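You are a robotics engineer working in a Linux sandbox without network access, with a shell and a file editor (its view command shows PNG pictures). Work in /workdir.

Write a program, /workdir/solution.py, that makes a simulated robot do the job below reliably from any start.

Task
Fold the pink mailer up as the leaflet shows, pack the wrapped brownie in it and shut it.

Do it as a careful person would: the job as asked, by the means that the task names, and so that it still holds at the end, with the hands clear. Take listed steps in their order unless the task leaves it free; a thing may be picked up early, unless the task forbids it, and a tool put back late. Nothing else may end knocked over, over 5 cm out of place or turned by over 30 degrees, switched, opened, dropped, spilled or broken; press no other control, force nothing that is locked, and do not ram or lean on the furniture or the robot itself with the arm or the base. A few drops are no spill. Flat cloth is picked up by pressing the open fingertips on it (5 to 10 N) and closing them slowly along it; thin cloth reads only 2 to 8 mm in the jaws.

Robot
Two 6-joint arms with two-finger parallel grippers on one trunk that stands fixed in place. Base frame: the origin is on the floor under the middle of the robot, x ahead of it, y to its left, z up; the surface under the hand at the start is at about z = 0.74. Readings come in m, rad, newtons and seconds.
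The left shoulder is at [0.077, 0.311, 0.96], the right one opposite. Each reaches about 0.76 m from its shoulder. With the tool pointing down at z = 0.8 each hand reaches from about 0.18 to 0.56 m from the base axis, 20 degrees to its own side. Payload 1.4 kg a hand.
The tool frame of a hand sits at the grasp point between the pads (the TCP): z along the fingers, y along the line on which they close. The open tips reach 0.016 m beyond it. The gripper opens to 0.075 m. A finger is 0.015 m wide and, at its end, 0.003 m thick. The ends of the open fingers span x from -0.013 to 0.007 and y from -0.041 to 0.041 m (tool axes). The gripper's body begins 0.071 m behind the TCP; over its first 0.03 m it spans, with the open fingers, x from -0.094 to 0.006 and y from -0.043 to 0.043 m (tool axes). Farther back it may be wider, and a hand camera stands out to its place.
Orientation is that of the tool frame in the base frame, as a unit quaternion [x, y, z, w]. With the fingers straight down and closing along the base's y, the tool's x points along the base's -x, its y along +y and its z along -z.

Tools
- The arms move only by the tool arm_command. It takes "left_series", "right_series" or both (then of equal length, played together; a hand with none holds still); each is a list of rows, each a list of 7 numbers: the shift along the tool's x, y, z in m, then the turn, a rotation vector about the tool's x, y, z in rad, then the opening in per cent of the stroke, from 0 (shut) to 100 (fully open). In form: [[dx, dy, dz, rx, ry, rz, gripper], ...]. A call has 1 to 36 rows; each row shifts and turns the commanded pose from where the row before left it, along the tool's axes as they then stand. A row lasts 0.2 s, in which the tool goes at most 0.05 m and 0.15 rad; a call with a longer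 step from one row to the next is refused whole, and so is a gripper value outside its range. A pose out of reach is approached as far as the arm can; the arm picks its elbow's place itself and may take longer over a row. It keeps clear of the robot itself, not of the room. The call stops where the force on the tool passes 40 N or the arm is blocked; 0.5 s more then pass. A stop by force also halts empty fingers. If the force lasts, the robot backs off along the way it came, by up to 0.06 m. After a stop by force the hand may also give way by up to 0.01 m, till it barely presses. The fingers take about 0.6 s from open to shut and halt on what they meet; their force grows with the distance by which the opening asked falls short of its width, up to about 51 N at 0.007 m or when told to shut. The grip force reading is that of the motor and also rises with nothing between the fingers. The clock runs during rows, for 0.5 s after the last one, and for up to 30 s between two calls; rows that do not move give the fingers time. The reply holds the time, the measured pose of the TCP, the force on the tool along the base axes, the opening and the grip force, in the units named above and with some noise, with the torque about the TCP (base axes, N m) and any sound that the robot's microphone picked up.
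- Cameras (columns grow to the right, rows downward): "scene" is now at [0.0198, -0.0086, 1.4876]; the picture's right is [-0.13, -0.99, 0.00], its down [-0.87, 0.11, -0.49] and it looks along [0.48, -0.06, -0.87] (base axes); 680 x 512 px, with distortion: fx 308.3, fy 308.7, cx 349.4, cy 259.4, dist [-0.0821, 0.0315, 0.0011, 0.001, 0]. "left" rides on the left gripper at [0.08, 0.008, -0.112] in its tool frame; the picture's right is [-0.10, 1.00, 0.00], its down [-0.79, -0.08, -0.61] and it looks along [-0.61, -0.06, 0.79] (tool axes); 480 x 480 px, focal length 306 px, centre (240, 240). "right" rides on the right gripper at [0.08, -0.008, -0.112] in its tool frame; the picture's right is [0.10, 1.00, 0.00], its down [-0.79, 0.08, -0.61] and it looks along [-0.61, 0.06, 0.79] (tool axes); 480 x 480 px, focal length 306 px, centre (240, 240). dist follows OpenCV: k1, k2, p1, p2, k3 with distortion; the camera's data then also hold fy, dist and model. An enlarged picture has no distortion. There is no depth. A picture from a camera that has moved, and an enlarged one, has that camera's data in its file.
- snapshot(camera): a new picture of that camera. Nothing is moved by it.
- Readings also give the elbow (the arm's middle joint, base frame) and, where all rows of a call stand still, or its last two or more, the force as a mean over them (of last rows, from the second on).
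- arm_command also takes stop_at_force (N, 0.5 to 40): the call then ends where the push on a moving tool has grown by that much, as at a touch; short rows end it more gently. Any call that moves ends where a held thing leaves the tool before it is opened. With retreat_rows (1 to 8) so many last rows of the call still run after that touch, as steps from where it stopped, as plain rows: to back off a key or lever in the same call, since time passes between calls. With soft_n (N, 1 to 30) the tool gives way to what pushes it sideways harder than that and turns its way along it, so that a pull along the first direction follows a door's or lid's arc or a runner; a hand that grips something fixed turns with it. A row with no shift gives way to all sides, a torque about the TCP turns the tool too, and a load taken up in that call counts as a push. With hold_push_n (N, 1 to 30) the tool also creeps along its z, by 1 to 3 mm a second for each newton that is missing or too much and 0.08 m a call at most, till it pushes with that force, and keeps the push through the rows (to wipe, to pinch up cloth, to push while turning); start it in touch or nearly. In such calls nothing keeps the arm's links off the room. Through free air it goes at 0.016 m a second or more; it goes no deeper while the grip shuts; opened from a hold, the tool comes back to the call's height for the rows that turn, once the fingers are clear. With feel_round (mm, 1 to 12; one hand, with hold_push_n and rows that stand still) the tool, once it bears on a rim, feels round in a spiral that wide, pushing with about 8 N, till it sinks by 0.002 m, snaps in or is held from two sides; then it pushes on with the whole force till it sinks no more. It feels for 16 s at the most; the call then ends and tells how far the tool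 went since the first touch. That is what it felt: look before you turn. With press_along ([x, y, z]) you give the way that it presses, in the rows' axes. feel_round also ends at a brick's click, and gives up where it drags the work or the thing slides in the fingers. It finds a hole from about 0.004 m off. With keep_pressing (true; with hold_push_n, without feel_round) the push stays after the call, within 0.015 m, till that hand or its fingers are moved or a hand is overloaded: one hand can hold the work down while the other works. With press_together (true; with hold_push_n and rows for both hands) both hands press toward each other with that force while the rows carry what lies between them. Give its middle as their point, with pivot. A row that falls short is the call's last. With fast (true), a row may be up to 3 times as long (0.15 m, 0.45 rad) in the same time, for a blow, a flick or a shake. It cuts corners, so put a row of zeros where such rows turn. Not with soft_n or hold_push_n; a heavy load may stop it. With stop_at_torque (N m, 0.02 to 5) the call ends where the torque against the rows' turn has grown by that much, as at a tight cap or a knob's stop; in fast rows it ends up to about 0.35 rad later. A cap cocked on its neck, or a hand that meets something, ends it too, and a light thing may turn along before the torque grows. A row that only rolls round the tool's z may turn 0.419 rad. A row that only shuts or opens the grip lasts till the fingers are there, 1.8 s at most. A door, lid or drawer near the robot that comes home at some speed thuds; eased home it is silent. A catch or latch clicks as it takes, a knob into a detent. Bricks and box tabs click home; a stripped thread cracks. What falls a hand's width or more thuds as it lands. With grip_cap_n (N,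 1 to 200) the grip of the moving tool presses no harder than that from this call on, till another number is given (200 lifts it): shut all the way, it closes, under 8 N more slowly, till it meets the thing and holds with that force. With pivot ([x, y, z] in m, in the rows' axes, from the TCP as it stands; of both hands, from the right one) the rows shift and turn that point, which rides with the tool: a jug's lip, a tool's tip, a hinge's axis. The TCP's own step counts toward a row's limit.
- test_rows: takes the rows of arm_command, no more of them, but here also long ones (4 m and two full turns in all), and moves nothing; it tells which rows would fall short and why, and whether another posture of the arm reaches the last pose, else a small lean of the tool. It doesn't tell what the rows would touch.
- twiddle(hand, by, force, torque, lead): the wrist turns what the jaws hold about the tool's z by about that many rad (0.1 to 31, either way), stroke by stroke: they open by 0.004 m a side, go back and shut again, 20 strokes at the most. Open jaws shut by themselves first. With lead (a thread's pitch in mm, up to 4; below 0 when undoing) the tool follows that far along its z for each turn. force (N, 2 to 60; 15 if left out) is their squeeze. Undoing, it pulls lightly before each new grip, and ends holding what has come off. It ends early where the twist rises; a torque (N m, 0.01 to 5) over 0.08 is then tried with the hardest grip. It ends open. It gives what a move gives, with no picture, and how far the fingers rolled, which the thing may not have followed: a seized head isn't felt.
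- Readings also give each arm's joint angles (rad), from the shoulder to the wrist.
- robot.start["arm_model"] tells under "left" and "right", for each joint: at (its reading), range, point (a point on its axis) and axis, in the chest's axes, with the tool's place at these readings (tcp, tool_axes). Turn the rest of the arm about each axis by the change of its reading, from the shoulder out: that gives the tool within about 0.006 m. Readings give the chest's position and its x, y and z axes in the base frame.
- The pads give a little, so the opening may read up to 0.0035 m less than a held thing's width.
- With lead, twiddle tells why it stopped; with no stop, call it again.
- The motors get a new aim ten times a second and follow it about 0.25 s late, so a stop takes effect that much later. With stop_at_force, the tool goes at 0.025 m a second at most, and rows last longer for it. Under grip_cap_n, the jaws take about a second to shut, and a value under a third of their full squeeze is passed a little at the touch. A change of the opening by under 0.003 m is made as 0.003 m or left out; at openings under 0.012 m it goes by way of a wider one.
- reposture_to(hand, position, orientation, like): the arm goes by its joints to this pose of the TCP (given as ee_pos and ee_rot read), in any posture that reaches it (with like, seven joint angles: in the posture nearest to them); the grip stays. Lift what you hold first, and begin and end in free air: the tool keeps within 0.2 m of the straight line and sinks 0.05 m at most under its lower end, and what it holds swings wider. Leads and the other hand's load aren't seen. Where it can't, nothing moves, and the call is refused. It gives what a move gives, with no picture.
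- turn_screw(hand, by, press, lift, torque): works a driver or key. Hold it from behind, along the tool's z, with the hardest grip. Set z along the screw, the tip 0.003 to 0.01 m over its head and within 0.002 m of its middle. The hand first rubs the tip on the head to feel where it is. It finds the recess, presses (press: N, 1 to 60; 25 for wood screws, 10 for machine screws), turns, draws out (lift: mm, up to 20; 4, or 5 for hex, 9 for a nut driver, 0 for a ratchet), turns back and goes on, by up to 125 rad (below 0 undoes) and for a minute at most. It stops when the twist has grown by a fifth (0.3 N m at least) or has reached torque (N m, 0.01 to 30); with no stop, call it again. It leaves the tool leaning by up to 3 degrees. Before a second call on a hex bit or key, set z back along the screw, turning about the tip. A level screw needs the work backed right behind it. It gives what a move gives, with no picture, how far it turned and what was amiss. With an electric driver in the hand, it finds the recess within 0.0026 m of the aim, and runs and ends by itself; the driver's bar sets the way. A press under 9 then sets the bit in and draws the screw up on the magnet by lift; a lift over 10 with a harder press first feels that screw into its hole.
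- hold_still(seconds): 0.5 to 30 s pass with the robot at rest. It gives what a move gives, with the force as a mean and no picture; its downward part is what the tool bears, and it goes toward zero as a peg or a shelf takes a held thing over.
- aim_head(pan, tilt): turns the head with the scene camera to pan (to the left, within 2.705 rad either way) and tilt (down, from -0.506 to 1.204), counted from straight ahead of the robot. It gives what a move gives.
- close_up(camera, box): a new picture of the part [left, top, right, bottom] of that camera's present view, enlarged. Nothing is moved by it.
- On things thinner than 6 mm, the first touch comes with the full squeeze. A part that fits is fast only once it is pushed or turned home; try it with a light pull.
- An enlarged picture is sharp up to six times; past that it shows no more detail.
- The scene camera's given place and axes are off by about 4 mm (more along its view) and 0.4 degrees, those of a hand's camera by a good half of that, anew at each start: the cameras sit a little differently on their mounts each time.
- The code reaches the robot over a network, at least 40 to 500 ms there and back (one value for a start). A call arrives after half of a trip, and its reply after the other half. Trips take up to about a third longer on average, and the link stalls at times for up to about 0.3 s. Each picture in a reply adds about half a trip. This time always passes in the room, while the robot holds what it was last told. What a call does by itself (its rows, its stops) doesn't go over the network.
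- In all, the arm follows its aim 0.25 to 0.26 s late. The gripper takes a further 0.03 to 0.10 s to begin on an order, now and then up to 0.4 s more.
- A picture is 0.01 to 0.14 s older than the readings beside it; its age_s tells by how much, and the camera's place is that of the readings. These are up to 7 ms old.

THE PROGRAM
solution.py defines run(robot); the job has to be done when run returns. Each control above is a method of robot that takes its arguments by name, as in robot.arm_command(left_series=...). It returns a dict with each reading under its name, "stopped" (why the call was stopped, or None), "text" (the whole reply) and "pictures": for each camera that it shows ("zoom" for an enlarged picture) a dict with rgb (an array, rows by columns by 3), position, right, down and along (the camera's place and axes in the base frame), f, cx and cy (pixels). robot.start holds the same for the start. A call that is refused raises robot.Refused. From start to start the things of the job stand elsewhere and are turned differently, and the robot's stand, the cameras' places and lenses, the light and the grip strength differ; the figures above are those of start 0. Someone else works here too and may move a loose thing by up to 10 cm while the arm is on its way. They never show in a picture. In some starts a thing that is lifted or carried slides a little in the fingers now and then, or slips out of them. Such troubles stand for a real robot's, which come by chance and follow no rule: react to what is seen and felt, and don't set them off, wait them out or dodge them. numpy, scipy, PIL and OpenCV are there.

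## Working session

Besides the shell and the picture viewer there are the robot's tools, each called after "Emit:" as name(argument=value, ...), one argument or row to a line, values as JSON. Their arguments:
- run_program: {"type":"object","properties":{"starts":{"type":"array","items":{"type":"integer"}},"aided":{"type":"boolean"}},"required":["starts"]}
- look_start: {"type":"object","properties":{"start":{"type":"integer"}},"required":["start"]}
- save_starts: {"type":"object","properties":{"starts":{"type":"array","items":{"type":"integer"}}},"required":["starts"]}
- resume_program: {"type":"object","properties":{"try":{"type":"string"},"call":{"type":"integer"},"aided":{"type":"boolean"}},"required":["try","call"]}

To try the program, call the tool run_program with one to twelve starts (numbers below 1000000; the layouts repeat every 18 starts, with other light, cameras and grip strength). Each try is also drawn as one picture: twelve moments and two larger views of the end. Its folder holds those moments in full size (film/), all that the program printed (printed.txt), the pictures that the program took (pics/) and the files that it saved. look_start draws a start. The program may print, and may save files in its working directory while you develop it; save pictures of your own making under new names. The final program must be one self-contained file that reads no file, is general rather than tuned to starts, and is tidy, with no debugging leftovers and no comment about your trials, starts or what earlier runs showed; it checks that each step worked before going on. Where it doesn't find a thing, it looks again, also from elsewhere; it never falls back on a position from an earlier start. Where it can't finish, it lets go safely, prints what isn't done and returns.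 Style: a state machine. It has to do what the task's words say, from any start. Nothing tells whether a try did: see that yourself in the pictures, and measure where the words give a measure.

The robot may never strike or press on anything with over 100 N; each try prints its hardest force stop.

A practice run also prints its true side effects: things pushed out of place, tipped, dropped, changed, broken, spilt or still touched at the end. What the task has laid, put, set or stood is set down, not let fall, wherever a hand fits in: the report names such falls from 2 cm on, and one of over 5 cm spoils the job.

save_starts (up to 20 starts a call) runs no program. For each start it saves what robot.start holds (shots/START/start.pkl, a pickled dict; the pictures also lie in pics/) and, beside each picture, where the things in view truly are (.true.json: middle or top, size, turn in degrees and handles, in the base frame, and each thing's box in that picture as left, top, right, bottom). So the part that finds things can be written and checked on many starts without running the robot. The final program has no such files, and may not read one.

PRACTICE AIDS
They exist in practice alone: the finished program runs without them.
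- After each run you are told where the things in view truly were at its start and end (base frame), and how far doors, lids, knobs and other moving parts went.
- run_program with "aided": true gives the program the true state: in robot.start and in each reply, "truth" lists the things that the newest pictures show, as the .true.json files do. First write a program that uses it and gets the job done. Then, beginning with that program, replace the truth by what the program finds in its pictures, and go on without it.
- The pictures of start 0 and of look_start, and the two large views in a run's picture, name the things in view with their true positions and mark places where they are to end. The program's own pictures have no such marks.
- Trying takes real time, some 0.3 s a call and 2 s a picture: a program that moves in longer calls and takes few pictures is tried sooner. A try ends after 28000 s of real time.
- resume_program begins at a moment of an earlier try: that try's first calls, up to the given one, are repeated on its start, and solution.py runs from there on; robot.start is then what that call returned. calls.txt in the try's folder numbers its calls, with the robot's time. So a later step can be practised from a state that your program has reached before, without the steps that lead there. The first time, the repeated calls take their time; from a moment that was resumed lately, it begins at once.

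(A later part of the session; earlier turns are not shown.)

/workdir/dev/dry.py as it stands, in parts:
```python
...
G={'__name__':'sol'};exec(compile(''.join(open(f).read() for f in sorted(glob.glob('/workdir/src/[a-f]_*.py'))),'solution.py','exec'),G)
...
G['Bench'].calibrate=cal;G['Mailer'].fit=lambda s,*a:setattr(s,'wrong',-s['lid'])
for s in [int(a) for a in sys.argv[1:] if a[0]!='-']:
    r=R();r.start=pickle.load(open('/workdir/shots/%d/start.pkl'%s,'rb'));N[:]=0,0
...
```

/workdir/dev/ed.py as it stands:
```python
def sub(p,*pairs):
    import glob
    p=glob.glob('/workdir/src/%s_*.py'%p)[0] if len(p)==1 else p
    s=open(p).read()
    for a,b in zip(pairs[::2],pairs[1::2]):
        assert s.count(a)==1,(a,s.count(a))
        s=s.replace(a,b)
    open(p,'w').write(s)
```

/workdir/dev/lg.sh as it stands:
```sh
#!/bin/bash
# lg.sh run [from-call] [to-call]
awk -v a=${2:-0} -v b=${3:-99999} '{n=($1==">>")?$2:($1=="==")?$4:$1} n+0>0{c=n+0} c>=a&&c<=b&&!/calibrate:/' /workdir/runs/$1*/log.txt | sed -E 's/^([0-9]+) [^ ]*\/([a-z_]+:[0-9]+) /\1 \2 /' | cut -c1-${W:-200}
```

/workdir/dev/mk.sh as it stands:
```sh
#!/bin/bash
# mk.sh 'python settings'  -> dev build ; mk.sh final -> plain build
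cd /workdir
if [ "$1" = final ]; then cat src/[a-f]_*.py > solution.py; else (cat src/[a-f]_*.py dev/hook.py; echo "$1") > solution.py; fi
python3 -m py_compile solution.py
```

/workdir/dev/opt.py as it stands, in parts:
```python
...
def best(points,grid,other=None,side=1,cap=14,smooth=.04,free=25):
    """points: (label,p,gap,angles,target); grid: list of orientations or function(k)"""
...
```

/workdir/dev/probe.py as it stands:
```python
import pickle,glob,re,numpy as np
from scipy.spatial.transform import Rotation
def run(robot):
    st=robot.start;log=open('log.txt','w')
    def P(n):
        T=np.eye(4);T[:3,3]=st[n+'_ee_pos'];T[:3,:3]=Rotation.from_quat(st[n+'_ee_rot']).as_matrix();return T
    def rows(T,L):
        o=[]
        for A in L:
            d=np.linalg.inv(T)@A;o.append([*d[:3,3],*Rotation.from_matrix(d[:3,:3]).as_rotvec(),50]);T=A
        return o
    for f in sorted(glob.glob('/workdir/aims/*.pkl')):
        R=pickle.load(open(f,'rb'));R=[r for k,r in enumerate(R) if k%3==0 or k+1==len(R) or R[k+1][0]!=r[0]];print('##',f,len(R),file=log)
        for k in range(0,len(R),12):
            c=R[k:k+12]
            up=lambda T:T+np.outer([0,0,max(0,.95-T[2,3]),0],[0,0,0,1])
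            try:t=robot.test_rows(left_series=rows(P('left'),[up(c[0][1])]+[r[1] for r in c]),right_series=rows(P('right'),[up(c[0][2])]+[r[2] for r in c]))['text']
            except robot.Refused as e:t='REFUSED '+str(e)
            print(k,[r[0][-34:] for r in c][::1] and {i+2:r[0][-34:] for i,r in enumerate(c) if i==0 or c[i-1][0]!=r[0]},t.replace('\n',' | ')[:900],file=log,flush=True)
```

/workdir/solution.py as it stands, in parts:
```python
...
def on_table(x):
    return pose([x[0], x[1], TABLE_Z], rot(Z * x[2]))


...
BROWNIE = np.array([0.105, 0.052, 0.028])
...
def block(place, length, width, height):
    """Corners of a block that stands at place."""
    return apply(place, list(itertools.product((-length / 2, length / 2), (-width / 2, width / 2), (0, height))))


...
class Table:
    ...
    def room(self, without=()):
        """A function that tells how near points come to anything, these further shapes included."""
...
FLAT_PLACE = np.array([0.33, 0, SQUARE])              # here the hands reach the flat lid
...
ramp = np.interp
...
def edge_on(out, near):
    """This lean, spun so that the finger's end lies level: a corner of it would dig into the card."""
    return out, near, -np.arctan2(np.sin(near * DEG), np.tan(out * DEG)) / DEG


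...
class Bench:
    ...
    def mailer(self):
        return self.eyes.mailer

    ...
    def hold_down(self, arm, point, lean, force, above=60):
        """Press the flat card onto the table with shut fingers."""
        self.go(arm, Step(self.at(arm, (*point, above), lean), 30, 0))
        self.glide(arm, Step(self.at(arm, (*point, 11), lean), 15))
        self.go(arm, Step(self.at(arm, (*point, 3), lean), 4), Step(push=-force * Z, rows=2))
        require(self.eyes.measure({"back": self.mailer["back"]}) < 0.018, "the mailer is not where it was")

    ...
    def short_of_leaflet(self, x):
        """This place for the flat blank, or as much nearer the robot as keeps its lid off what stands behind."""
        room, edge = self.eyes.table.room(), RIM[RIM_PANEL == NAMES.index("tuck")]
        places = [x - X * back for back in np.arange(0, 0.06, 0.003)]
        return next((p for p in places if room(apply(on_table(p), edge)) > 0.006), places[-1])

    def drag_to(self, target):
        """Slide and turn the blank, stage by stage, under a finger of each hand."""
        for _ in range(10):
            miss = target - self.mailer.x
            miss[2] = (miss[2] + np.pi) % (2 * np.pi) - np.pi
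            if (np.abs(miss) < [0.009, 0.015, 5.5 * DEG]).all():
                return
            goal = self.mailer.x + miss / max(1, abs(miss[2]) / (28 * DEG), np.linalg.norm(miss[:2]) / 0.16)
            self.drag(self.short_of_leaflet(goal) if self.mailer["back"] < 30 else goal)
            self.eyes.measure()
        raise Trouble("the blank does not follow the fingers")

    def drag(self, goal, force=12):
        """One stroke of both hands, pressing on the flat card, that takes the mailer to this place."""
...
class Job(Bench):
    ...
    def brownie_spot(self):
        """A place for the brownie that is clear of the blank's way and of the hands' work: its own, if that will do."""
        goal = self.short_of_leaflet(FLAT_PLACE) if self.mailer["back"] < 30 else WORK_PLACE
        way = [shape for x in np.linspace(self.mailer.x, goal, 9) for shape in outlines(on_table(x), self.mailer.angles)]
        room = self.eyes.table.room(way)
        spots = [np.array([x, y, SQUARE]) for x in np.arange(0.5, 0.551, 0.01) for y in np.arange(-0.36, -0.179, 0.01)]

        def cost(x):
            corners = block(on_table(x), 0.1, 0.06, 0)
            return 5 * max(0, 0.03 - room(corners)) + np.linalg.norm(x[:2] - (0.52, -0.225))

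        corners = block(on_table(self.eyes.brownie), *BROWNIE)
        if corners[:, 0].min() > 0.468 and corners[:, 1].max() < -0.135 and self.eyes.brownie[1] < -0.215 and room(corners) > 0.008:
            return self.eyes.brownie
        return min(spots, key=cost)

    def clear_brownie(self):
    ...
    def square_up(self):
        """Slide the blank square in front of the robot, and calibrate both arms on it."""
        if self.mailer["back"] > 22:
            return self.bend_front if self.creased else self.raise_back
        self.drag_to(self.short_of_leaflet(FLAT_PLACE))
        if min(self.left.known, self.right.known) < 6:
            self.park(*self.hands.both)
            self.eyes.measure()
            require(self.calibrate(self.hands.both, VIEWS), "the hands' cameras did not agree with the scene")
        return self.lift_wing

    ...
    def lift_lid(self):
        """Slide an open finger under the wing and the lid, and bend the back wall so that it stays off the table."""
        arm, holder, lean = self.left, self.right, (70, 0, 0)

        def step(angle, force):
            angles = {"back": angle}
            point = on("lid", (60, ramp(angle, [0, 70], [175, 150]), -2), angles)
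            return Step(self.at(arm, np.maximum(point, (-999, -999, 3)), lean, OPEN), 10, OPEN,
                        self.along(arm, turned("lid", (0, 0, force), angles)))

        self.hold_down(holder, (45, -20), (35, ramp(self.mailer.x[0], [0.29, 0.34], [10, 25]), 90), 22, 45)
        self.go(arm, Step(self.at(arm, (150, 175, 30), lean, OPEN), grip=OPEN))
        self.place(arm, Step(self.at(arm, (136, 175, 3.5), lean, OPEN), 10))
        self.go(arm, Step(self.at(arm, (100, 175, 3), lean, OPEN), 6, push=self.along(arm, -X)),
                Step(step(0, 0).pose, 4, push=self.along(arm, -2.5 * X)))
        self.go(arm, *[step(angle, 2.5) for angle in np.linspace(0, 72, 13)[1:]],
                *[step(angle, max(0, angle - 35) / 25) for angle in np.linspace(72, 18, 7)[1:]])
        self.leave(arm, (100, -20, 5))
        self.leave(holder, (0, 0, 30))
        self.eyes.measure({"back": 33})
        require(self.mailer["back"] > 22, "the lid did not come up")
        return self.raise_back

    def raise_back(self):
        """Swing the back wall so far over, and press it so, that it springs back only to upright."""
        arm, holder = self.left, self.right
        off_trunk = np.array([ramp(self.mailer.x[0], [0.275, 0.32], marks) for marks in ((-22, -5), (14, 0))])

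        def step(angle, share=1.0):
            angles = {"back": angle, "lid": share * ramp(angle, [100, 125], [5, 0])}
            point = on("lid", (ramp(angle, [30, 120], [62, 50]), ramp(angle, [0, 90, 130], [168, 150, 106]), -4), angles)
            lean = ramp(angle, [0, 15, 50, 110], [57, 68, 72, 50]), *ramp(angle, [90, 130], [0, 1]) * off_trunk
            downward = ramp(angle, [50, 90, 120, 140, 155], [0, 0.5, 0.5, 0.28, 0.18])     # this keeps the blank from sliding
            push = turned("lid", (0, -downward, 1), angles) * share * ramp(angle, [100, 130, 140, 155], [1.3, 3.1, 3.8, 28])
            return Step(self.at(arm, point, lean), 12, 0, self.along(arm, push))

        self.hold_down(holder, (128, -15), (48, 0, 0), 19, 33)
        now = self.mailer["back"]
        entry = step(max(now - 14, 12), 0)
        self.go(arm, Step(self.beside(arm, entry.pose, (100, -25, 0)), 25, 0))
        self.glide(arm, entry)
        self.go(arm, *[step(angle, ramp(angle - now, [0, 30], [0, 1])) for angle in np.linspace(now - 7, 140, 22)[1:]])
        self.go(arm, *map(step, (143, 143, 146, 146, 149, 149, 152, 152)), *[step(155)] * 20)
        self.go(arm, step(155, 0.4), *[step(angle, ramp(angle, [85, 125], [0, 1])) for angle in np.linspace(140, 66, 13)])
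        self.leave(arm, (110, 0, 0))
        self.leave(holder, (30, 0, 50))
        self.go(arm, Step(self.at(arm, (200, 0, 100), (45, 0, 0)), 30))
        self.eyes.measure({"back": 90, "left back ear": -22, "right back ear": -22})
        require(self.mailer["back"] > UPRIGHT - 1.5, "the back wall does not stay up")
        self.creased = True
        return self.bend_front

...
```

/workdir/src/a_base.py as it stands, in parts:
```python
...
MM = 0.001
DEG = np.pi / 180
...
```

```bash
cd /workdir && python3 - <<'E'
exec(open('dev/ed.py').read())
sub('f','''        self.hold_down(holder, (45, -20), (35, ramp(self.mailer.x[0], [0.29, 0.34], [10, 25]), 90), 22, 45)
''','''        x = self.mailer.x[0]                          # the nearer the blank lies, the more the holder has to keep off the trunk
        self.hold_down(holder, (45, ramp(x, [0.3, 0.335], [12, -20])), (35, ramp(x, [0.255, 0.34], [-5, 25]), 90), 22, 45)
''',
'''        self.hold_down(holder, (128, -15), (48, 0, 0), 19, 33)
''','''        self.hold_down(holder, (128, -15), edge_on(48, ramp(self.mailer.x[0], [0.25, 0.31], [-12, 0])), 19, 33)
''',
'''        if self.mailer["back"] > 22:
            return self.bend_front if self.creased else self.raise_back
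        self.drag_to(self.short_of_leaflet(FLAT_PLACE))
''','''        if self.creased and self.mailer["back"] > 22:
            return self.bend_front
        self.drag_to(self.short_of_leaflet(FLAT_PLACE))
        if self.mailer["back"] > 22:
            return self.raise_back
''',
'''        corners = block(on_table(self.eyes.brownie), *BROWNIE)
        if corners[:, 0].min() > 0.468 and corners[:, 1].max() < -0.135 and self.eyes.brownie[1] < -0.215 and room(corners) > 0.008:
            return self.eyes.brownie
        return min(spots, key=cost)
''','''        own, best = self.eyes.brownie, min(spots, key=cost)
        corners = block(on_table(own), *BROWNIE)
        aside = corners[:, 0].min() > 0.466 and corners[:, 1].max() < -0.135 and own[1] < max(-0.215, best[1] + 0.01)
        return own if aside and room(corners) > 0.008 else best
''')
sub('e','''        """This place for the flat blank, or as much nearer the robot as keeps its lid off what stands behind."""
''','''        """This place for the blank, or as much nearer the robot as keeps a lying lid off what stands behind."""
        if self.mailer["back"] >= 30:
            return x
''',
'''            self.drag(self.short_of_leaflet(goal) if self.mailer["back"] < 30 else goal)
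''','''            self.drag(self.short_of_leaflet(goal))
''')
E
rm -f aims/*
for x in 255 268 285 302 320; do (FX="($x,5,-89)" END=raise_front OUT=aims/x$x.pkl OMP_NUM_THREADS=1 python3 dev/dry.py 13 -c > /tmp/dry$x.txt) & done; wait
for x in 255 268 302 320; do echo "== $x"; grep "lift_lid\|raise_back\|TROUBLE" /tmp/dry$x.txt | cut -c1-200; done; cp dev/probe.py solution.py
```

```text
== 255
   lift_lid:1469 L:left wing -1@18/19[-16, 45, -40] L:lid 11@18/19[-26, 44, -29]
   lift_lid:1471 L:lid 11@0/38[-26, 44, -29] L:left wing -1@0/38[-16, 45, -40]
   lift_lid:1473/leave:988 L:left wing 11@0/9[-4, 58, -57]
   raise_back:1492/hold_down:1042 plate14 
   raise_back:1492/hold_down:1043 plate14 
   raise_back:1492/hold_down:1044 plate14 R:right top 12@4/6[6, -10, -29] R:right inner 11@4/6[6, -10, -29]
   raise_back:1496 L:left wing 1@10/12[6, -27, -72]
   raise_back:1497 L:left wing -1@28/31[-95, 27, -83] L:lid -1@30/31[-95, 25, -72]
   raise_back:1498 L:lid -1@2/28[-89, 26, -70] L:left wing -1@2/28[-73, 33, -102] L:back 8@8/28[-72, 24, -66] L:left back ear 7@8/28[-51, 46, -87]
   raise_back:1499 L:back 8@0/23[-72, 24, -66] L:lid -1@2/23[-89, 26, -70] L:left back ear 7@0/23[-51, 46, -87] L:left wing -1@2/23[-73, 33, -102]
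   raise_back:1500/leave:988 L:left wing -0@0/9[-66, 18, -57]
   raise_back:1501/leave:988 R:right top 12@0/6[6, -10, -29] R:right inner 11@0/6[6, -10, -29]
   raise_back:1502 plate13 
== 268
   lift_lid:1469 L:left wing -1@16/19[-30, 41, -40] L:lid 11@18/19[-26, 44, -29]
   lift_lid:1471 L:lid 11@0/36[-26, 44, -29] L:left wing -1@0/36[2, 44, -40]
   lift_lid:1473/leave:988 L:left wing 11@0/9[-31, 58, -57]
   raise_back:1492/hold_down:1044 R:right top 12@4/6[6, -10, -29] R:right inner 11@4/6[6, -10, -29]
   raise_back:1496 L:left wing 1@10/12[6, -27, -72]
   raise_back:1497 L:left wing -1@28/31[-95, 27, -87] L:lid -1@30/31[-95, 25, -72]
   raise_back:1498 L:lid -1@8/28[-87, 25, -72] L:left wing -1@0/28[-94, 26, -102] L:back 8@8/28[-67, 24, -63] L:left back ear 7@8/28[-51, 46, -87]
   raise_back:1499 L:back 8@0/24[-67, 24, -63] L:lid -1@4/24[-95, 27, -72] L:left back ear 7@0/24[-51, 46, -87] L:left wing -1@2/24[-73, 33, -102]
   raise_back:1500/leave:988 L:left wing -0@0/9[-66, 18, -57]
   raise_back:1501/leave:988 R:right top 12@0/6[6, -10, -29] R:right inner 11@0/6[6, -10, -29]
== 302
   lift_lid:1469 L:left wing -1@14/19[6, 39, -33] L:lid 11@18/19[-26, 44, -29]
   lift_lid:1471 L:lid 11@0/37[-26, 44, -29] L:left wing -1@0/37[-31, 45, -40]
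   lift_lid:1473/leave:988 L:left wing 11@0/9[-31, 58, -57]
   raise_back:1492/hold_down:1044 R:right inner 12@4/6[6, -10, -29]
   raise_back:1496 L:left wing 1@10/12[6, -27, -72]
   raise_back:1497 L:left wing -1@4/31[-30, 0, -40] L:lid 7@2/31[-17, -9, -29]
   raise_back:1498 L:left wing -1@8/28[-95, 18, -72] L:left back ear 12@8/28[-79, 20, -62]
   raise_back:1499 L:left back ear 12@0/22[-79, 20, -62] L:left wing -1@0/22[-95, 18, -72]
   raise_back:1500/leave:988 L:left wing -0@0/9[-66, 18, -57]
   raise_back:1501/leave:988 R:right inner 12@0/6[6, -10, -29]
== 320
   lift_lid:1469 L:left wing -1@14/19[-10, 39, -40] L:lid 11@18/19[-26, 44, -29]
   lift_lid:1471 L:left wing -1@0/37[-25, 51, -42]
   lift_lid:1473/leave:988 L:left wing 11@0/9[-31, 58, -57]
   raise_back:1492/hold_down:1044 R:right inner 12@2/5[6, -10, -29]
   raise_back:1496 L:left wing 1@10/12[6, -27, -72]
   raise_back:1497 L:left wing -1@2/31[-8, -9, -40] L:lid 7@2/31[-17, -9, -29]
   raise_back:1498 L:left wing 1@0/29[-95, 18, -72]
   raise_back:1499 L:left wing -1@6/23[-95, 27, -72]
   raise_back:1500/leave:988 L:left wing -0@0/9[-66, 18, -57]
   raise_back:1501/leave:988 R:right inner 12@0/6[6, -10, -29]
```

Emit:
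resume_program(
  try="105_start103",
  call=1,
)

```text
start 103: the program ran to its end; ended at 48 s after 88 calls; force stops 0; side effects: none; picture: runs/109_start103/film.png
truly, at the start (base frame, m): pink mailer middle [0.307, 0.13, 0.741], turned -82.0 degrees; wrapped brownie middle [0.398, -0.175, 0.754], turned 126.0 degrees; pink mailer inside top [0.311, 0.13, 0.743], turned -82.0 degrees; pink mailer right inner wall middle [0.333, -0.05, 0.741], turned to 0.0 degrees (shut 90.0, open 0.0); pink mailer right wall top middle [0.328, -0.019, 0.741], turned to 0.0 degrees (shut 90.0, open 0.0); pink mailer right front ear middle [0.239, 0.009, 0.741], turned to -0.0 degrees (shut 90.0, open 0.0); pink mailer right outer wall middle [0.324, 0.013, 0.741], turned to -0.0 degrees (shut 90.0, open 0.0); pink mailer left outer wall middle [0.29, 0.246, 0.741], turned to -0.0 degrees (shut 90.0, open 0.0); pink mailer left back ear middle [0.374, 0.251, 0.741], turned to 0.0 degrees (shut 90.0, open 0.0); pink mailer right back ear middle [0.406, 0.033, 0.741], turned to 0.0 degrees (shut 90.0, open 0.0); pink mailer left wall top middle [0.285, 0.278, 0.741], turned to 0.0 degrees (shut 90.0, open 0.0); pink mailer front wall middle [0.222, 0.118, 0.741], turned to 0.0 degrees (shut 90.0, open 0.0); pink mailer back wall middle [0.392, 0.142, 0.741], turned to -0.0 degrees (shut 90.0, open 0.0); pink mailer left inner wall middle [0.281, 0.31, 0.741], turned to 0.0 degrees (shut 90.0, open 0.0); pink mailer left front ear middle [0.208, 0.226, 0.741], turned to -0.0 degrees (shut 90.0, open 0.0); pink mailer left lid wing middle [0.461, 0.251, 0.741], turned to 0.0 degrees (shut 90.0, open 0.0)
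truly, at the end (base frame, m): pink mailer middle [0.307, 0.13, 0.741], turned -82.0 degrees; wrapped brownie middle [0.398, -0.175, 0.754], turned 126.0 degrees; pink mailer inside top [0.311, 0.13, 0.743], turned -82.0 degrees; pink mailer left inner wall middle [0.281, 0.31, 0.741], turned to 0.0 degrees (shut 90.0, open 0.0); pink mailer left wall top middle [0.285, 0.278, 0.741], turned to 0.0 degrees (shut 90.0, open 0.0); pink mailer left outer wall middle [0.29, 0.246, 0.741], turned to -0.0 degrees (shut 90.0, open 0.0); pink mailer left front ear middle [0.208, 0.226, 0.741], turned to -0.0 degrees (shut 90.0, open 0.0); pink mailer left back ear middle [0.374, 0.251, 0.741], turned to 0.0 degrees (shut 90.0, open 0.0); pink mailer left lid wing middle [0.461, 0.251, 0.741], turned to 0.0 degrees (shut 90.0, open 0.0); pink mailer front wall middle [0.222, 0.118, 0.741], turned to 0.0 degrees (shut 90.0, open 0.0); pink mailer back wall middle [0.392, 0.142, 0.741], turned to -0.0 degrees (shut 90.0, open 0.0); pink mailer lid middle [0.475, 0.154, 0.741], turned to -0.0 degrees (shut 90.0, open 0.0); pink mailer right inner wall middle [0.333, -0.05, 0.741], turned to 0.0 degrees (shut 90.0, open 0.0); pink mailer right wall top middle [0.328, -0.019, 0.741], turned to 0.0 degrees (shut 90.0, open 0.0); pink mailer right outer wall middle [0.324, 0.013, 0.741], turned to -0.0 degrees (shut 90.0, open 0.0); pink mailer right front ear middle [0.239, 0.009, 0.741], turned to -0.0 degrees (shut 90.0, open 0.0)
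truly, parts that move: pink mailer right inner wall turns from 90 (shut) to 0 (open) degrees: 0 at the start, 0 to 0 on the way, 0 at the end; pink mailer right wall top turns from 90 (shut) to 0 (open) degrees: 0 at the start, 0 to 0 on the way, 0 at the end; pink mailer right front ear turns from 90 (shut) to 0 (open) degrees: -0 at the start, -0 to -0 on the way, -0 at the end; pink mailer right outer wall turns from 90 (shut) to 0 (open) degrees: -0 at the start, -0 to -0 on the way, -0 at the end; pink mailer left outer wall turns from 90 (shut) to 0 (open) degrees: -0 at the start, -0 to -0 on the way, -0 at the end; pink mailer left back ear turns from 90 (shut) to 0 (open) degrees: 0 at the start, 0 to 0 on the way, 0 at the end; pink mailer right back ear turns from 90 (shut) to 0 (open) degrees: 0 at the start, 0 to 0 on the way, 0 at the end; pink mailer left wall top turns from 90 (shut) to 0 (open) degrees: 0 at the start, 0 to 0 on the way, 0 at the end
```

```bash
cd /workdir && grep -v "every row is in reach" runs/109_start103/log.txt | sed -e 's/; no clear.*//; s/; another.*//; s/the arm would meet the robot.s body/BODY/; s/hand would fall short//' | cut -c1-300
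python3 - <<'E'
s=open('/workdir/dev/dry.py').read()
s=s.replace("for s in [int(a)","if 'WP' in os.environ:G['WORK_PLACE'][:]=np.array(eval(os.environ['WP']))*[MM,MM,DEG]\nfor s in [int(a)")
open('/workdir/dev/dry.py','w').write(s)
E
rm -f aims/*
for w in "372,0,-90" "378,12,-85" "378,-12,-95"; do (WP="($w)" FX="(330,0,-90)" OUT="aims/w$w.pkl" OMP_NUM_THREADS=1 python3 dev/dry.py 5 -f | tail -1 | cut -c1-200) & done; wait; ls aims
```

```text
## /workdir/aims/x255.pkl 206
## /workdir/aims/x268.pkl 200
## /workdir/aims/x285.pkl 210
## /workdir/aims/x302.pkl 204
## /workdir/aims/x320.pkl 207
48 {2: 'lift_lid:1467', 4: 'lift_lid:1468', 7: 'lift_lid:1469'} right : row 2, 3, 4, 5, 6, 7, 8, 9, 10, 11, 12, 13 (row 2: BODY; short by 0.112 m and 0.0 rad
60 {2: 'lift_lid:1471'} right : row 2, 3, 4, 5, 6, 7, 8, 9, 10, 11, 12, 13 (row 2: BODY; short by 0.112 m and 0.0 rad
72 {2: 'lift_lid:1471', 3: 'lift_lid:1473/leave:988', 6: 'lift_lid:1474/leave:988', 8: 'raise_back:1492/hold_down:1042', 13: 'raise_back:1492/hold_down:1043'} right : row 2, 3, 4, 5, 6 (row 2: BODY; short by 0.112 m and 0.0 rad
  TROUBLE the lid cannot be made out [('check_shut', 1761), ('measure_lid', 1037), ('require', 27)]
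  TROUBLE the lid cannot be made out [('check_shut', 1761), ('measure_lid', 1037), ('require', 27)]
  TROUBLE the lid cannot be made out [('check_shut', 1761), ('measure_lid', 1037), ('require', 27)]
w372,0,-90.pkl
w378,-12,-95.pkl
w378,12,-85.pkl
```

Emit:
resume_program(
  try="105_start103",
  call=1,
)

```text
start 103: the program ran to its end; ended at 94 s after 177 calls; force stops 0; side effects: none; picture: runs/110_start103/film.png
truly, at the start (base frame, m): pink mailer middle [0.307, 0.13, 0.741], turned -82.0 degrees; wrapped brownie middle [0.398, -0.175, 0.754], turned 126.0 degrees; pink mailer inside top [0.311, 0.13, 0.743], turned -82.0 degrees; pink mailer right inner wall middle [0.333, -0.05, 0.741], turned to 0.0 degrees (shut 90.0, open 0.0); pink mailer right wall top middle [0.328, -0.019, 0.741], turned to 0.0 degrees (shut 90.0, open 0.0); pink mailer right front ear middle [0.239, 0.009, 0.741], turned to -0.0 degrees (shut 90.0, open 0.0); pink mailer right outer wall middle [0.324, 0.013, 0.741], turned to -0.0 degrees (shut 90.0, open 0.0); pink mailer left outer wall middle [0.29, 0.246, 0.741], turned to -0.0 degrees (shut 90.0, open 0.0); pink mailer left back ear middle [0.374, 0.251, 0.741], turned to 0.0 degrees (shut 90.0, open 0.0); pink mailer right back ear middle [0.406, 0.033, 0.741], turned to 0.0 degrees (shut 90.0, open 0.0); pink mailer left wall top middle [0.285, 0.278, 0.741], turned to 0.0 degrees (shut 90.0, open 0.0); pink mailer front wall middle [0.222, 0.118, 0.741], turned to 0.0 degrees (shut 90.0, open 0.0); pink mailer back wall middle [0.392, 0.142, 0.741], turned to -0.0 degrees (shut 90.0, open 0.0); pink mailer left inner wall middle [0.281, 0.31, 0.741], turned to 0.0 degrees (shut 90.0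, open 0.0); pink mailer left front ear middle [0.208, 0.226, 0.741], turned to -0.0 degrees (shut 90.0, open 0.0); pink mailer left lid wing middle [0.461, 0.251, 0.741], turned to 0.0 degrees (shut 90.0, open 0.0)
truly, at the end (base frame, m): pink mailer middle [0.307, 0.13, 0.741], turned -82.0 degrees; wrapped brownie middle [0.398, -0.175, 0.754], turned 126.0 degrees; pink mailer inside top [0.311, 0.13, 0.743], turned -82.0 degrees; pink mailer left inner wall middle [0.281, 0.31, 0.741], turned to 0.0 degrees (shut 90.0, open 0.0); pink mailer left wall top middle [0.285, 0.278, 0.741], turned to 0.0 degrees (shut 90.0, open 0.0); pink mailer left outer wall middle [0.29, 0.246, 0.741], turned to -0.0 degrees (shut 90.0, open 0.0); pink mailer left front ear middle [0.208, 0.226, 0.741], turned to -0.0 degrees (shut 90.0, open 0.0); pink mailer left back ear middle [0.374, 0.251, 0.741], turned to 0.0 degrees (shut 90.0, open 0.0); pink mailer left lid wing middle [0.461, 0.251, 0.741], turned to 0.0 degrees (shut 90.0, open 0.0); pink mailer front wall middle [0.222, 0.118, 0.741], turned to 0.0 degrees (shut 90.0, open 0.0); pink mailer back wall middle [0.392, 0.142, 0.741], turned to -0.0 degrees (shut 90.0, open 0.0); pink mailer lid middle [0.475, 0.154, 0.741], turned to -0.0 degrees (shut 90.0, open 0.0); pink mailer right inner wall middle [0.333, -0.05, 0.741], turned to 0.0 degrees (shut 90.0, open 0.0); pink mailer right wall top middle [0.328, -0.019, 0.741], turned to 0.0 degrees (shut 90.0, open 0.0); pink mailer right outer wall middle [0.324, 0.013, 0.741], turned to -0.0 degrees (shut 90.0, open 0.0); pink mailer right front ear middle [0.239, 0.009, 0.741], turned to -0.0 degrees (shut 90.0, open 0.0)
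truly, parts that move: pink mailer right inner wall turns from 90 (shut) to 0 (open) degrees: 0 at the start, 0 to 0 on the way, 0 at the end; pink mailer right wall top turns from 90 (shut) to 0 (open) degrees: 0 at the start, 0 to 0 on the way, 0 at the end; pink mailer right front ear turns from 90 (shut) to 0 (open) degrees: -0 at the start, -0 to -0 on the way, -0 at the end; pink mailer right outer wall turns from 90 (shut) to 0 (open) degrees: -0 at the start, -0 to -0 on the way, -0 at the end; pink mailer left outer wall turns from 90 (shut) to 0 (open) degrees: -0 at the start, -0 to -0 on the way, -0 at the end; pink mailer left back ear turns from 90 (shut) to 0 (open) degrees: 0 at the start, 0 to 0 on the way, 0 at the end; pink mailer right back ear turns from 90 (shut) to 0 (open) degrees: 0 at the start, 0 to 0 on the way, 0 at the end; pink mailer left wall top turns from 90 (shut) to 0 (open) degrees: 0 at the start, 0 to 0 on the way, 0 at the end
```

```bash
cd /workdir && grep -v "every row is in reach" runs/110_start103/log.txt | sed -e 's/; no clear.*//; s/; another.*//; s/the arm would meet the robot.s body/BODY/; s/hand would fall short//; s/: row [0-9, ]*(/ (/' | cut -c1-330
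```

```text
## /workdir/aims/w372,0,-90.pkl 701
24 {2: 'lift_wing:1451/scoop:1168', 6: 'lift_wing:1451/scoop:1170', 11: 'lift_wing:1452/leave:988'} left  (row 1: the arm can't take that pose from this posture; short by 0.003 m and 0.0 rad
48 {2: 'lift_lid:1467', 4: 'lift_lid:1468', 7: 'lift_lid:1469'} right  (row 2: BODY; short by 0.124 m and 0.0 rad
60 {2: 'lift_lid:1471'} right  (row 2: BODY; short by 0.124 m and 0.0 rad
72 {2: 'lift_lid:1471', 3: 'lift_lid:1473/leave:988', 6: 'lift_lid:1474/leave:988', 8: 'raise_back:1492/hold_down:1042', 13: 'raise_back:1492/hold_down:1043'} right  (row 2: BODY; short by 0.124 m and 0.0 rad
492 {2: 'fold_left_side:1647/roll_side:1252', 9: 'fold_left_side:1647/roll_side:1254', 12: 'fold_left_side:1648/lock_side:1260'} left  (row 7: the arm would meet the other arm; short by 0.018 m and 0.052 rad
504 {2: 'fold_left_side:1648/lock_side:1260', 3: 'fold_left_side:1648/lock_side:1264', 7: 'fold_left_side:1648/lock_side:1265', 8: 'fold_left_side:1650/let_go:992', 9: 'fold_left_side:1650/let_go:995', 12: 'fold_left_side:1651'} left  (row 7: the arm would meet the other arm; short by 0.054 m and 0.192 rad
## /workdir/aims/w378,-12,-95.pkl 701
24 {2: 'lift_wing:1451/scoop:1168', 6: 'lift_wing:1451/scoop:1170', 11: 'lift_wing:1452/leave:988'} left  (row 1: the arm can't take that pose from this posture; short by 0.003 m and 0.0 rad
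48 {2: 'lift_lid:1467', 4: 'lift_lid:1468', 7: 'lift_lid:1469'} right  (row 2: BODY; short by 0.124 m and 0.0 rad
60 {2: 'lift_lid:1471'} right  (row 2: BODY; short by 0.124 m and 0.0 rad
72 {2: 'lift_lid:1471', 3: 'lift_lid:1473/leave:988', 6: 'lift_lid:1474/leave:988', 8: 'raise_back:1492/hold_down:1042', 13: 'raise_back:1492/hold_down:1043'} right  (row 2: BODY; short by 0.124 m and 0.0 rad
180 {2: 'bend_front:1524', 4: 'bend_front:1525', 7: 'bend_front:1526', 11: 'bend_front:1527'} right  (row 4: BODY; short by 0.004 m and 0.017 rad
192 {2: 'bend_front:1528', 6: 'bend_front:1529', 10: 'bend_front:1531'} right  (row 12: BODY; short by 0.004 m and 0.017 rad
204 {2: 'bend_front:1532/leave:988', 5: 'raise_front:1552', 10: 'raise_front:1554'} right  (row 2: BODY; short by 0.034 m and 0.0 rad
492 {2: 'fold_left_side:1647/roll_side:1252', 7: 'fold_left_side:1647/roll_side:1254', 10: 'fold_left_side:1648/lock_side:1260', 13: 'fold_left_side:1648/lock_side:1264'} left  (row 5: the arm would meet the other arm; short by 0.002 m and 0.052 rad
## /workdir/aims/w378,12,-85.pkl 700
24 {2: 'lift_wing:1451/scoop:1168', 6: 'lift_wing:1451/scoop:1170', 11: 'lift_wing:1452/leave:988'} left  (row 1: the arm can't take that pose from this posture; short by 0.003 m and 0.0 rad
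48 {2: 'lift_lid:1467', 4: 'lift_lid:1468', 7: 'lift_lid:1469'} right  (row 2: BODY; short by 0.124 m and 0.0 rad
60 {2: 'lift_lid:1471'} right  (row 2: BODY; short by 0.124 m and 0.0 rad
72 {2: 'lift_lid:1471', 3: 'lift_lid:1473/leave:988', 6: 'lift_lid:1474/leave:988', 8: 'raise_back:1492/hold_down:1042', 13: 'raise_back:1492/hold_down:1043'} right  (row 2: BODY; short by 0.124 m and 0.0 rad
228 {2: 'raise_front:1561', 6: ':1569/fold_ears:1177/fold_ear:1197', 9: ':1569/fold_ears:1177/fold_ear:1198', 12: ':1569/fold_ears:1177/fold_ear:1199'} left  (row 8: BODY; short by 0.026 m and 0.017 rad
492 {2: 'fold_left_side:1647/roll_side:1252', 8: 'fold_left_side:1647/roll_side:1254', 11: 'fold_left_side:1648/lock_side:1260'} left  (row 5: the arm would meet the other arm; short by 0.005 m and 0.087 rad
504 {2: 'fold_left_side:1648/lock_side:1264', 6: 'fold_left_side:1648/lock_side:1265', 7: 'fold_left_side:1650/let_go:992', 8: 'fold_left_side:1650/let_go:995', 11: 'fold_left_side:1651'} left  (row 6: the arm would meet the other arm; short by 0.044 m and 0.157 rad
```

```bash
cd /workdir && for st in fold_left_ears fold_right_side fold_left_side fold_wings shut_lid; do echo "$st:"; for f in runs/09[5-9]_*/log.txt runs/10[0-2]_*/log.txt; do awk -v s="== $st" '$0~/ SEE /{l=$0} index($0,s)==1{match(l,/\[[^]]*\]/);printf "%s ",substr(l,RSTART,RLENGTH)}' $f; done | tr -s ' '; echo; done
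```

```text
fold_left_ears:
[392.1 -0.3 -89.9] [395.1 1. -89.4] [394.8 2. -89.5] [395.8 -1.5 -89.7] [399.1 0.1 -89.8] [396.5 -1.1 -90.2] [396.2 -0.8 -89.3] [393.9 1.2 -89.7] [395.6 0.1 -89.7] [395.3 2.3 -89.6] [395.3 1.8 -89.7] [394.3 1. -89.9] [395.4 -0.7 -90.2] [398.6 0.4 -90.3] [395.1 -0.4 -90.3] 
fold_right_side:
[393.3 -3. -90.9] [396.3 -3. -90.8] [398.8 -2.1 -90.3] [397.1 -5.7 -91.8] [401.6 -4.4 -90.4] [397.2 -4.6 -91.7] [397.2 -2.5 -89.8] [396.3 -2.5 -90.7] [397. -2.7 -90.2] [399.1 -4.2 -90.9] [398.5 -2.6 -90.2] [395.6 -2.1 -90.1] [399.1 -7.9 -91.9] [398.4 -1.5 -90.9] [399.7 -6. -92.1] 
fold_left_side:
[398.6 -2. -91.6] [401.6 3.7 -92.7] [408.4 -6.2 -90.9] [405. -5.8 -91.3] [405.3 -5.3 -91.7] [405.3 -4.3 -92.3] [401.2 -4.1 -89.6] [403.2 -2.8 -92.3] [403.4 -4.7 -91. ] [408.5 -3.6 -91.8] [405.4 -1.3 -91.3] [400.5 -2.2 -90.2] [407.1 -8.4 -92.4] [407.1 -1.7 -90.4] [405.6 -5.8 -93. ] 
fold_wings:
[409.5 -1.3 -87.1] [431. 55.4 -90.1] [418.5 4.3 -79.9] [391.8 0.4 -90.3] [ 371.8 6.5 -101.1] [381.4 -3.8 -88.7] [390.1 -3.5 -90.1] [391. 1.2 -89.9] [390.5 -2.1 -90.1] [390. -2.1 -89.8] [391.9 -1.9 -90.5] [381.6 5.7 -97.6] [392. -4.7 -90.6] [389.2 -2.3 -90.1] [392.2 -1.9 -90.4] [393.5 0.6 -90.5] [391. -1.7 -90.4] [392. -1.2 -90.2] [389.2 -0.9 -89.7] 
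shut_lid:
[387.5 -0.1 -88.7] [395.8 -2.8 -88.3] [385.2 -2.9 -89.7] [394. -3.1 -88.6] [393.3 -8.9 -87. ] [391. -0.1 -88.7] [392.5 -5.1 -86.6] [394.2 -4.7 -87. ] [395.8 0.2 -88. ] [386.7 -1.8 -90.2] [396.9 -10.8 -88. ] [394.4 -3.5 -87.1] [395.8 -3. -88.4] [397.4 -4. -87.5] [394.3 -4.4 -88.7] [393.1 1.2 -88.5] [391.7 -1.8 -88.1] 
```

```bash
cd /workdir && dev/mk.sh 'MAXSET=2;STOP="raise_front"'
```

```text
(no output)
```

Emit:
run_program(
  starts=[103],
  aided=true,
)

```text
start 103: the program ran to its end; ended at 534 s after 171 calls; force stops 0; side effects: mailer is still touched; picture: runs/111_start103/film.png
truly, at the start (base frame, m): pink mailer middle [0.307, 0.13, 0.741], turned -82.0 degrees; wrapped brownie middle [0.398, -0.175, 0.754], turned 126.0 degrees; pink mailer inside top [0.311, 0.13, 0.743], turned -82.0 degrees; pink mailer right inner wall middle [0.333, -0.05, 0.741], turned to 0.0 degrees (shut 90.0, open 0.0); pink mailer right wall top middle [0.328, -0.019, 0.741], turned to 0.0 degrees (shut 90.0, open 0.0); pink mailer right front ear middle [0.239, 0.009, 0.741], turned to -0.0 degrees (shut 90.0, open 0.0); pink mailer right outer wall middle [0.324, 0.013, 0.741], turned to -0.0 degrees (shut 90.0, open 0.0); pink mailer left outer wall middle [0.29, 0.246, 0.741], turned to -0.0 degrees (shut 90.0, open 0.0); pink mailer left back ear middle [0.374, 0.251, 0.741], turned to 0.0 degrees (shut 90.0, open 0.0); pink mailer right back ear middle [0.406, 0.033, 0.741], turned to 0.0 degrees (shut 90.0, open 0.0); pink mailer left wall top middle [0.285, 0.278, 0.741], turned to 0.0 degrees (shut 90.0, open 0.0); pink mailer front wall middle [0.222, 0.118, 0.741], turned to 0.0 degrees (shut 90.0, open 0.0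); pink mailer back wall middle [0.392, 0.142, 0.741], turned to -0.0 degrees (shut 90.0, open 0.0); pink mailer left inner wall middle [0.281, 0.31, 0.741], turned to 0.0 degrees (shut 90.0, open 0.0); pink mailer left front ear middle [0.208, 0.226, 0.741], turned to -0.0 degrees (shut 90.0, open 0.0); pink mailer left lid wing middle [0.461, 0.251, 0.741], turned to 0.0 degrees (shut 90.0, open 0.0)
truly, at the end (base frame, m): pink mailer middle [0.405, 0.01, 0.741], turned -81.0 degrees; wrapped brownie middle [0.514, -0.212, 0.754], turned 88.0 degrees; pink mailer inside top [0.409, 0.011, 0.743], turned -81.0 degrees; pink mailer front wall middle [0.323, -0.003, 0.752], turned to 22.1 degrees (shut 90.0, open 0.0); pink mailer left outer wall middle [0.387, 0.126, 0.742], turned to 0.1 degrees (shut 90.0, open 0.0); pink mailer back wall middle [0.466, 0.019, 0.77], turned to 80.7 degrees (shut 90.0, open 0.0); pink mailer left front ear middle [0.307, 0.106, 0.752], turned to 0.0 degrees (shut 90.0, open 0.0); pink mailer right front ear middle [0.344, -0.109, 0.76], turned to 20.1 degrees (shut 90.0, open 0.0); pink mailer left wall top middle [0.382, 0.158, 0.742], turned to 1.0 degrees (shut 90.0, open 0.0); pink mailer left back ear middle [0.458, 0.128, 0.767], turned to -21.4 degrees (shut 90.0, open 0.0); pink mailer lid middle [0.479, 0.022, 0.853], turned to -0.2 degrees (shut 90.0, open 0.0); pink mailer left lid wing middle [0.457, 0.116, 0.855], turned to 22.7 degrees (shut 90.0, open 0.0); pink mailer left inner wall middle [0.377, 0.19, 0.742], turned to -0.0 degrees (shut 90.0, open 0.0); pink mailer right wall top middle [0.428, -0.138, 0.742], turned to 1.0 degrees (shut 90.0, open 0.0); pink mailer right inner wall middle [0.433, -0.169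, 0.742], turned to -0.0 degrees (shut 90.0, open 0.0); pink mailer right outer wall middle [0.423, -0.106, 0.742], turned to 0.0 degrees (shut 90.0, open 0.0)
truly, parts that move: pink mailer right inner wall turns from 90 (shut) to 0 (open) degrees: 0 at the start, 0 to 0 on the way, -0 at the end; pink mailer right wall top turns from 90 (shut) to 0 (open) degrees: 0 at the start, 0 to 1.1 on the way, 1 at the end; pink mailer right front ear turns from 90 (shut) to 0 (open) degrees: -0 at the start, -0 to 43.9 on the way, 20.1 at the end; pink mailer right outer wall turns from 90 (shut) to 0 (open) degrees: -0 at the start, -0.1 to 0.5 on the way, 0 at the end; pink mailer left outer wall turns from 90 (shut) to 0 (open) degrees: -0 at the start, -0.1 to 0.1 on the way, 0.1 at the end; pink mailer left back ear turns from 90 (shut) to 0 (open) degrees: 0 at the start, -45.1 to 0.1 on the way, -21.4 at the end; pink mailer right back ear turns from 90 (shut) to 0 (open) degrees: 0 at the start, -47.9 to 0.2 on the way, -22.8 at the end; pink mailer left wall top turns from 90 (shut) to 0 (open) degrees: 0 at the start, 0 to 1.1 on the way, 1 at the end
find_thin@0 clear_bro@8 clear_bro@22 square_up@42 lift_wing@88 lift_lid@101 raise_bac@114 bend_fron@127 171
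```

```bash
cd /workdir && W=200 dev/lg.sh 111_start103 101 171 | cut -c1-200
```

```text
101 leave:988 R(65,156,46) m(-4,4,3) g0 
== lift_lid call 101 t 320.3
102 hold_down:1042 R(44,15,46) m(-1,3,1) g0 
103 hold_down:1043 R(45,13,13) m(-0,1,2) g0 
104 hold_down:1044 R(52,7,-1) m(7,-5,-4) g0 F22.0/25 
105 SEE 466/hold_down:1045/measure:846 [265.9   2.8 -87.4] err[-3.1 -2.2  0.6] met0.95 wr0.00 back-1/0
106 lift_lid:1467 L(-137,173,59) m(0,-2,-7) g75 
107 lift_lid:1468 L(-124,173,38) m(-1,-2,-0) g75 
108 lift_lid:1468 L(-124,175,39) m(-1,-0,0) g75 
109 lift_lid:1469 L(-47,175,38) m(0,0,0) g75 F2.5/10 back=3
111 lift_lid:1471 L(-47,163,69) m(0,-1,1) g75 back=25
112 leave:988 L(-147,148,74) m(0,4,1) g75 
113 leave:988 R(40,19,36) m(-5,7,3) g0 
114 SEE lift_lid:1475/measure:846 [266.1   2.9 -87.4] err[-2.9 -2.1  0.6] met0.93 wr0.01 back24/25
== raise_back call 114 t 360.9
115 hold_down:1042 R(128,-14,33) m(-0,1,-0) g0 
116 hold_down:1043 R(127,-13,12) m(-1,2,1) g0 
117 hold_down:1044 R(130,-15,-1) m(2,0,-4) g0 F19.0/22 
118 SEE 492/hold_down:1045/measure:846 [266.1   2.9 -87.4] err[-2.9 -2.1  0.6] met0.99 wr0.00 back25/25
119 raise_back:1495 L(-161,138,21) m(1,-2,2) g0 
120 raise_back:1496 L(-62,164,20) m(-0,-0,1) g0 LW=24
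121 raise_back:1497 L(-49,19,42) m(1,-3,5) g0 F3.9/8 back=136
122 raise_back:1498 L(-52,4,22) m(-2,-10,-5) g0 F28.4/28 back=154 lid=-12 RBE=-48 LBE=-45
123 raise_back:1499 L(-57,100,88) m(0,-2,-1) g0 back=89 lid=-0 RBE=-23 LBE=-22
124 leave:988 L(-168,106,89) m(-0,5,0) g0 
125 leave:988 R(157,-12,53) m(-1,3,-0) g0 
126 raise_back:1502 L(-197,3,105) m(3,3,5) g0 
127 SEE raise_back:1503/measure:846 [265.5   3.1 -87.2] err[-2.5 -1.9  0.8] met0.96 wr0.00 back90/89 RBE-23/-23 LBE-22/-22
== bend_front call 127 t 412.3
128 drag:1120 L(-175,49,55) m(0,5,1) g0 R(174,34,54) m(-2,4,-0) g0 
129 drag:1121 L(-129,31,14) m(1,1,1) g0 R(130,19,12) m(0,-1,-1) g0 
130 drag:1122 L(-131,30,0) m(-1,-0,-3) g0 F12.0/15 R(132,21,-0) m(2,1,-3) g0 F12.0/17 
131 drag:1130 L(-167,161,57) m(-1,6,3) g0 R(185,137,56) m(-1,8,1) g0 box(379,2,742,-90,0) back=80
132 SEE :1511/drag_to:1099/measure:846 [376.3  -0.2 -89.5] err[-2.7 -2.2  0.5] met0.95 wr0.00 
133 drag:1120 L(-178,-11,56) m(-1,2,1) g0 R(177,-12,54) m(0,2,-1) g0 
134 drag:1121 L(-130,-9,14) m(0,1,1) g0 R(129,-9,13) m(-1,1,0) g0 
135 drag:1122 L(-132,-11,1) m(-2,-1,-2) g0 F12.0/15 R(131,-11,-1) m(1,-1,-4) g0 F12.0/16 
136 drag:1130 L(-176,7,57) m(0,4,2) g0 R(175,4,56) m(-1,4,1) g0 box(392,2,742,-89,0) 
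137 SEE :1511/drag_to:1099/measure:846 [389.1  -0.1 -88.8] err[-2.9 -2.1  0.2] met0.96 wr0.00 
138 bend_front:1512 L(-40,-48,61) m(-0,-3,1) g0 
139 hold_down:1042 L(-33,-22,29) m(-3,-4,-1) g0 
140 hold_down:1043 L(-30,-19,12) m(0,-1,1) g0 
141 hold_down:1044 L(-32,-30,-2) m(-2,-12,-5) g0 F22.0/25 
142 SEE 513/hold_down:1045/measure:846 [389.5  -0.4 -88.8] err[-3.5 -1.4  0.2] met0.93 wr0.00 back81/80
143 scoop:1162 R(111,-79,53) m(1,1,1) g75 
144 scoop:1163 R(108,-78,15) m(1,2,1) g75 
145 scoop:1163 R(108,-78,14) m(1,2,1) g75 
146 scoop:1163 R(108,-78,14) m(1,2,1) g75 
147 scoop:1163 R(108,-79,14) m(2,1,1) g75 
148 scoop:1165 R(96,-82,5) m(-5,-2,-2) g75 F6.6/5 
149 scoop:1168 R(84,-81,40) m(-3,-1,-3) g75 F4.3/6 RFE=44
150 scoop:1170 R(192,-78,92) m(-0,2,-1) g75 RFE=19
151 SEE nt:1523/scoop:1172/measure:846 [389.5  -0.4 -88.8] err[-3.5 -1.4  0.2] met0.95 wr0.00 RFE19/19
152 bend_front:1524 R(142,-94,63) m(-0,1,-1) g75 
153 bend_front:1525 R(130,-95,37) m(0,-0,-1) g75 
154 bend_front:1525 R(131,-91,38) m(0,4,0) g75 
155 bend_front:1525 R(130,-94,37) m(0,1,-1) g75 
156 bend_front:1525 R(131,-94,36) m(1,1,-2) g75 
157 bend_front:1526 R(78,-106,38) m(2,-0,1) g75 F1.0/5 RFE=24
158 bend_front:1527 R(62,-106,36) m(5,0,-1) g75 F4.0/14 front=6 RFE=30
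159 bend_front:1528 R(60,-97,50) m(5,-0,-7) g75 F6.5/15 front=26 RFE=38
160 bend_front:1529 R(61,-54,61) m(8,16,-14) g75 F6.5/15 L(-29,-46,0) m(2,-27,-3) g0 F22.2/25 box(406,10,741,-81,0) brownie(514,-212,754,88,0) front=48 RFE=32
161 bend_front:1531 R(58,-102,49) m(3,1,-1) g75 front=23 RFE=28
162 leave:988 R(145,-94,74) m(-1,8,-1) g75 RFE=20
163 SEE bend_front:1533/measure:846 [382.7  -0.2 -94.7] err[-22.3 -10.2 -13.7] met0.09 wr0.22 front31/22 RFE38/20
165 SEE bend_front:1533/measure:854 [401.6   8.3 -80.8] err[-3.4 -1.7  0.2] met0.86 wr0.02 front22/22 RFE18/20
166 SEE bend_front:1533/measure:859 [401.7   8.4 -80.8] err[-3.3 -1.6  0.2] met0.87 wr0.01 front23/22 RFE19/20
167 bend_front:1536 L(-23,-58,20) m(5,-1,5) g0 
168 hold_down:1042 L(-28,-23,22) m(2,-5,-0) g0 
169 hold_down:1043 L(-29,-20,10) m(1,-2,-1) g0 
170 hold_down:1044 L(-35,-27,-3) m(-5,-9,-6) g0 F22.0/24 
171 SEE 537/hold_down:1045/measure:846 [401.7   8.3 -80.8] err[-3.3 -1.7  0.2] met0.91 wr0.00 back81/81
```

```bash
cd /workdir && dev/mk.sh final && cp solution.py old/final_v2.py
```

```text
(no output)
```

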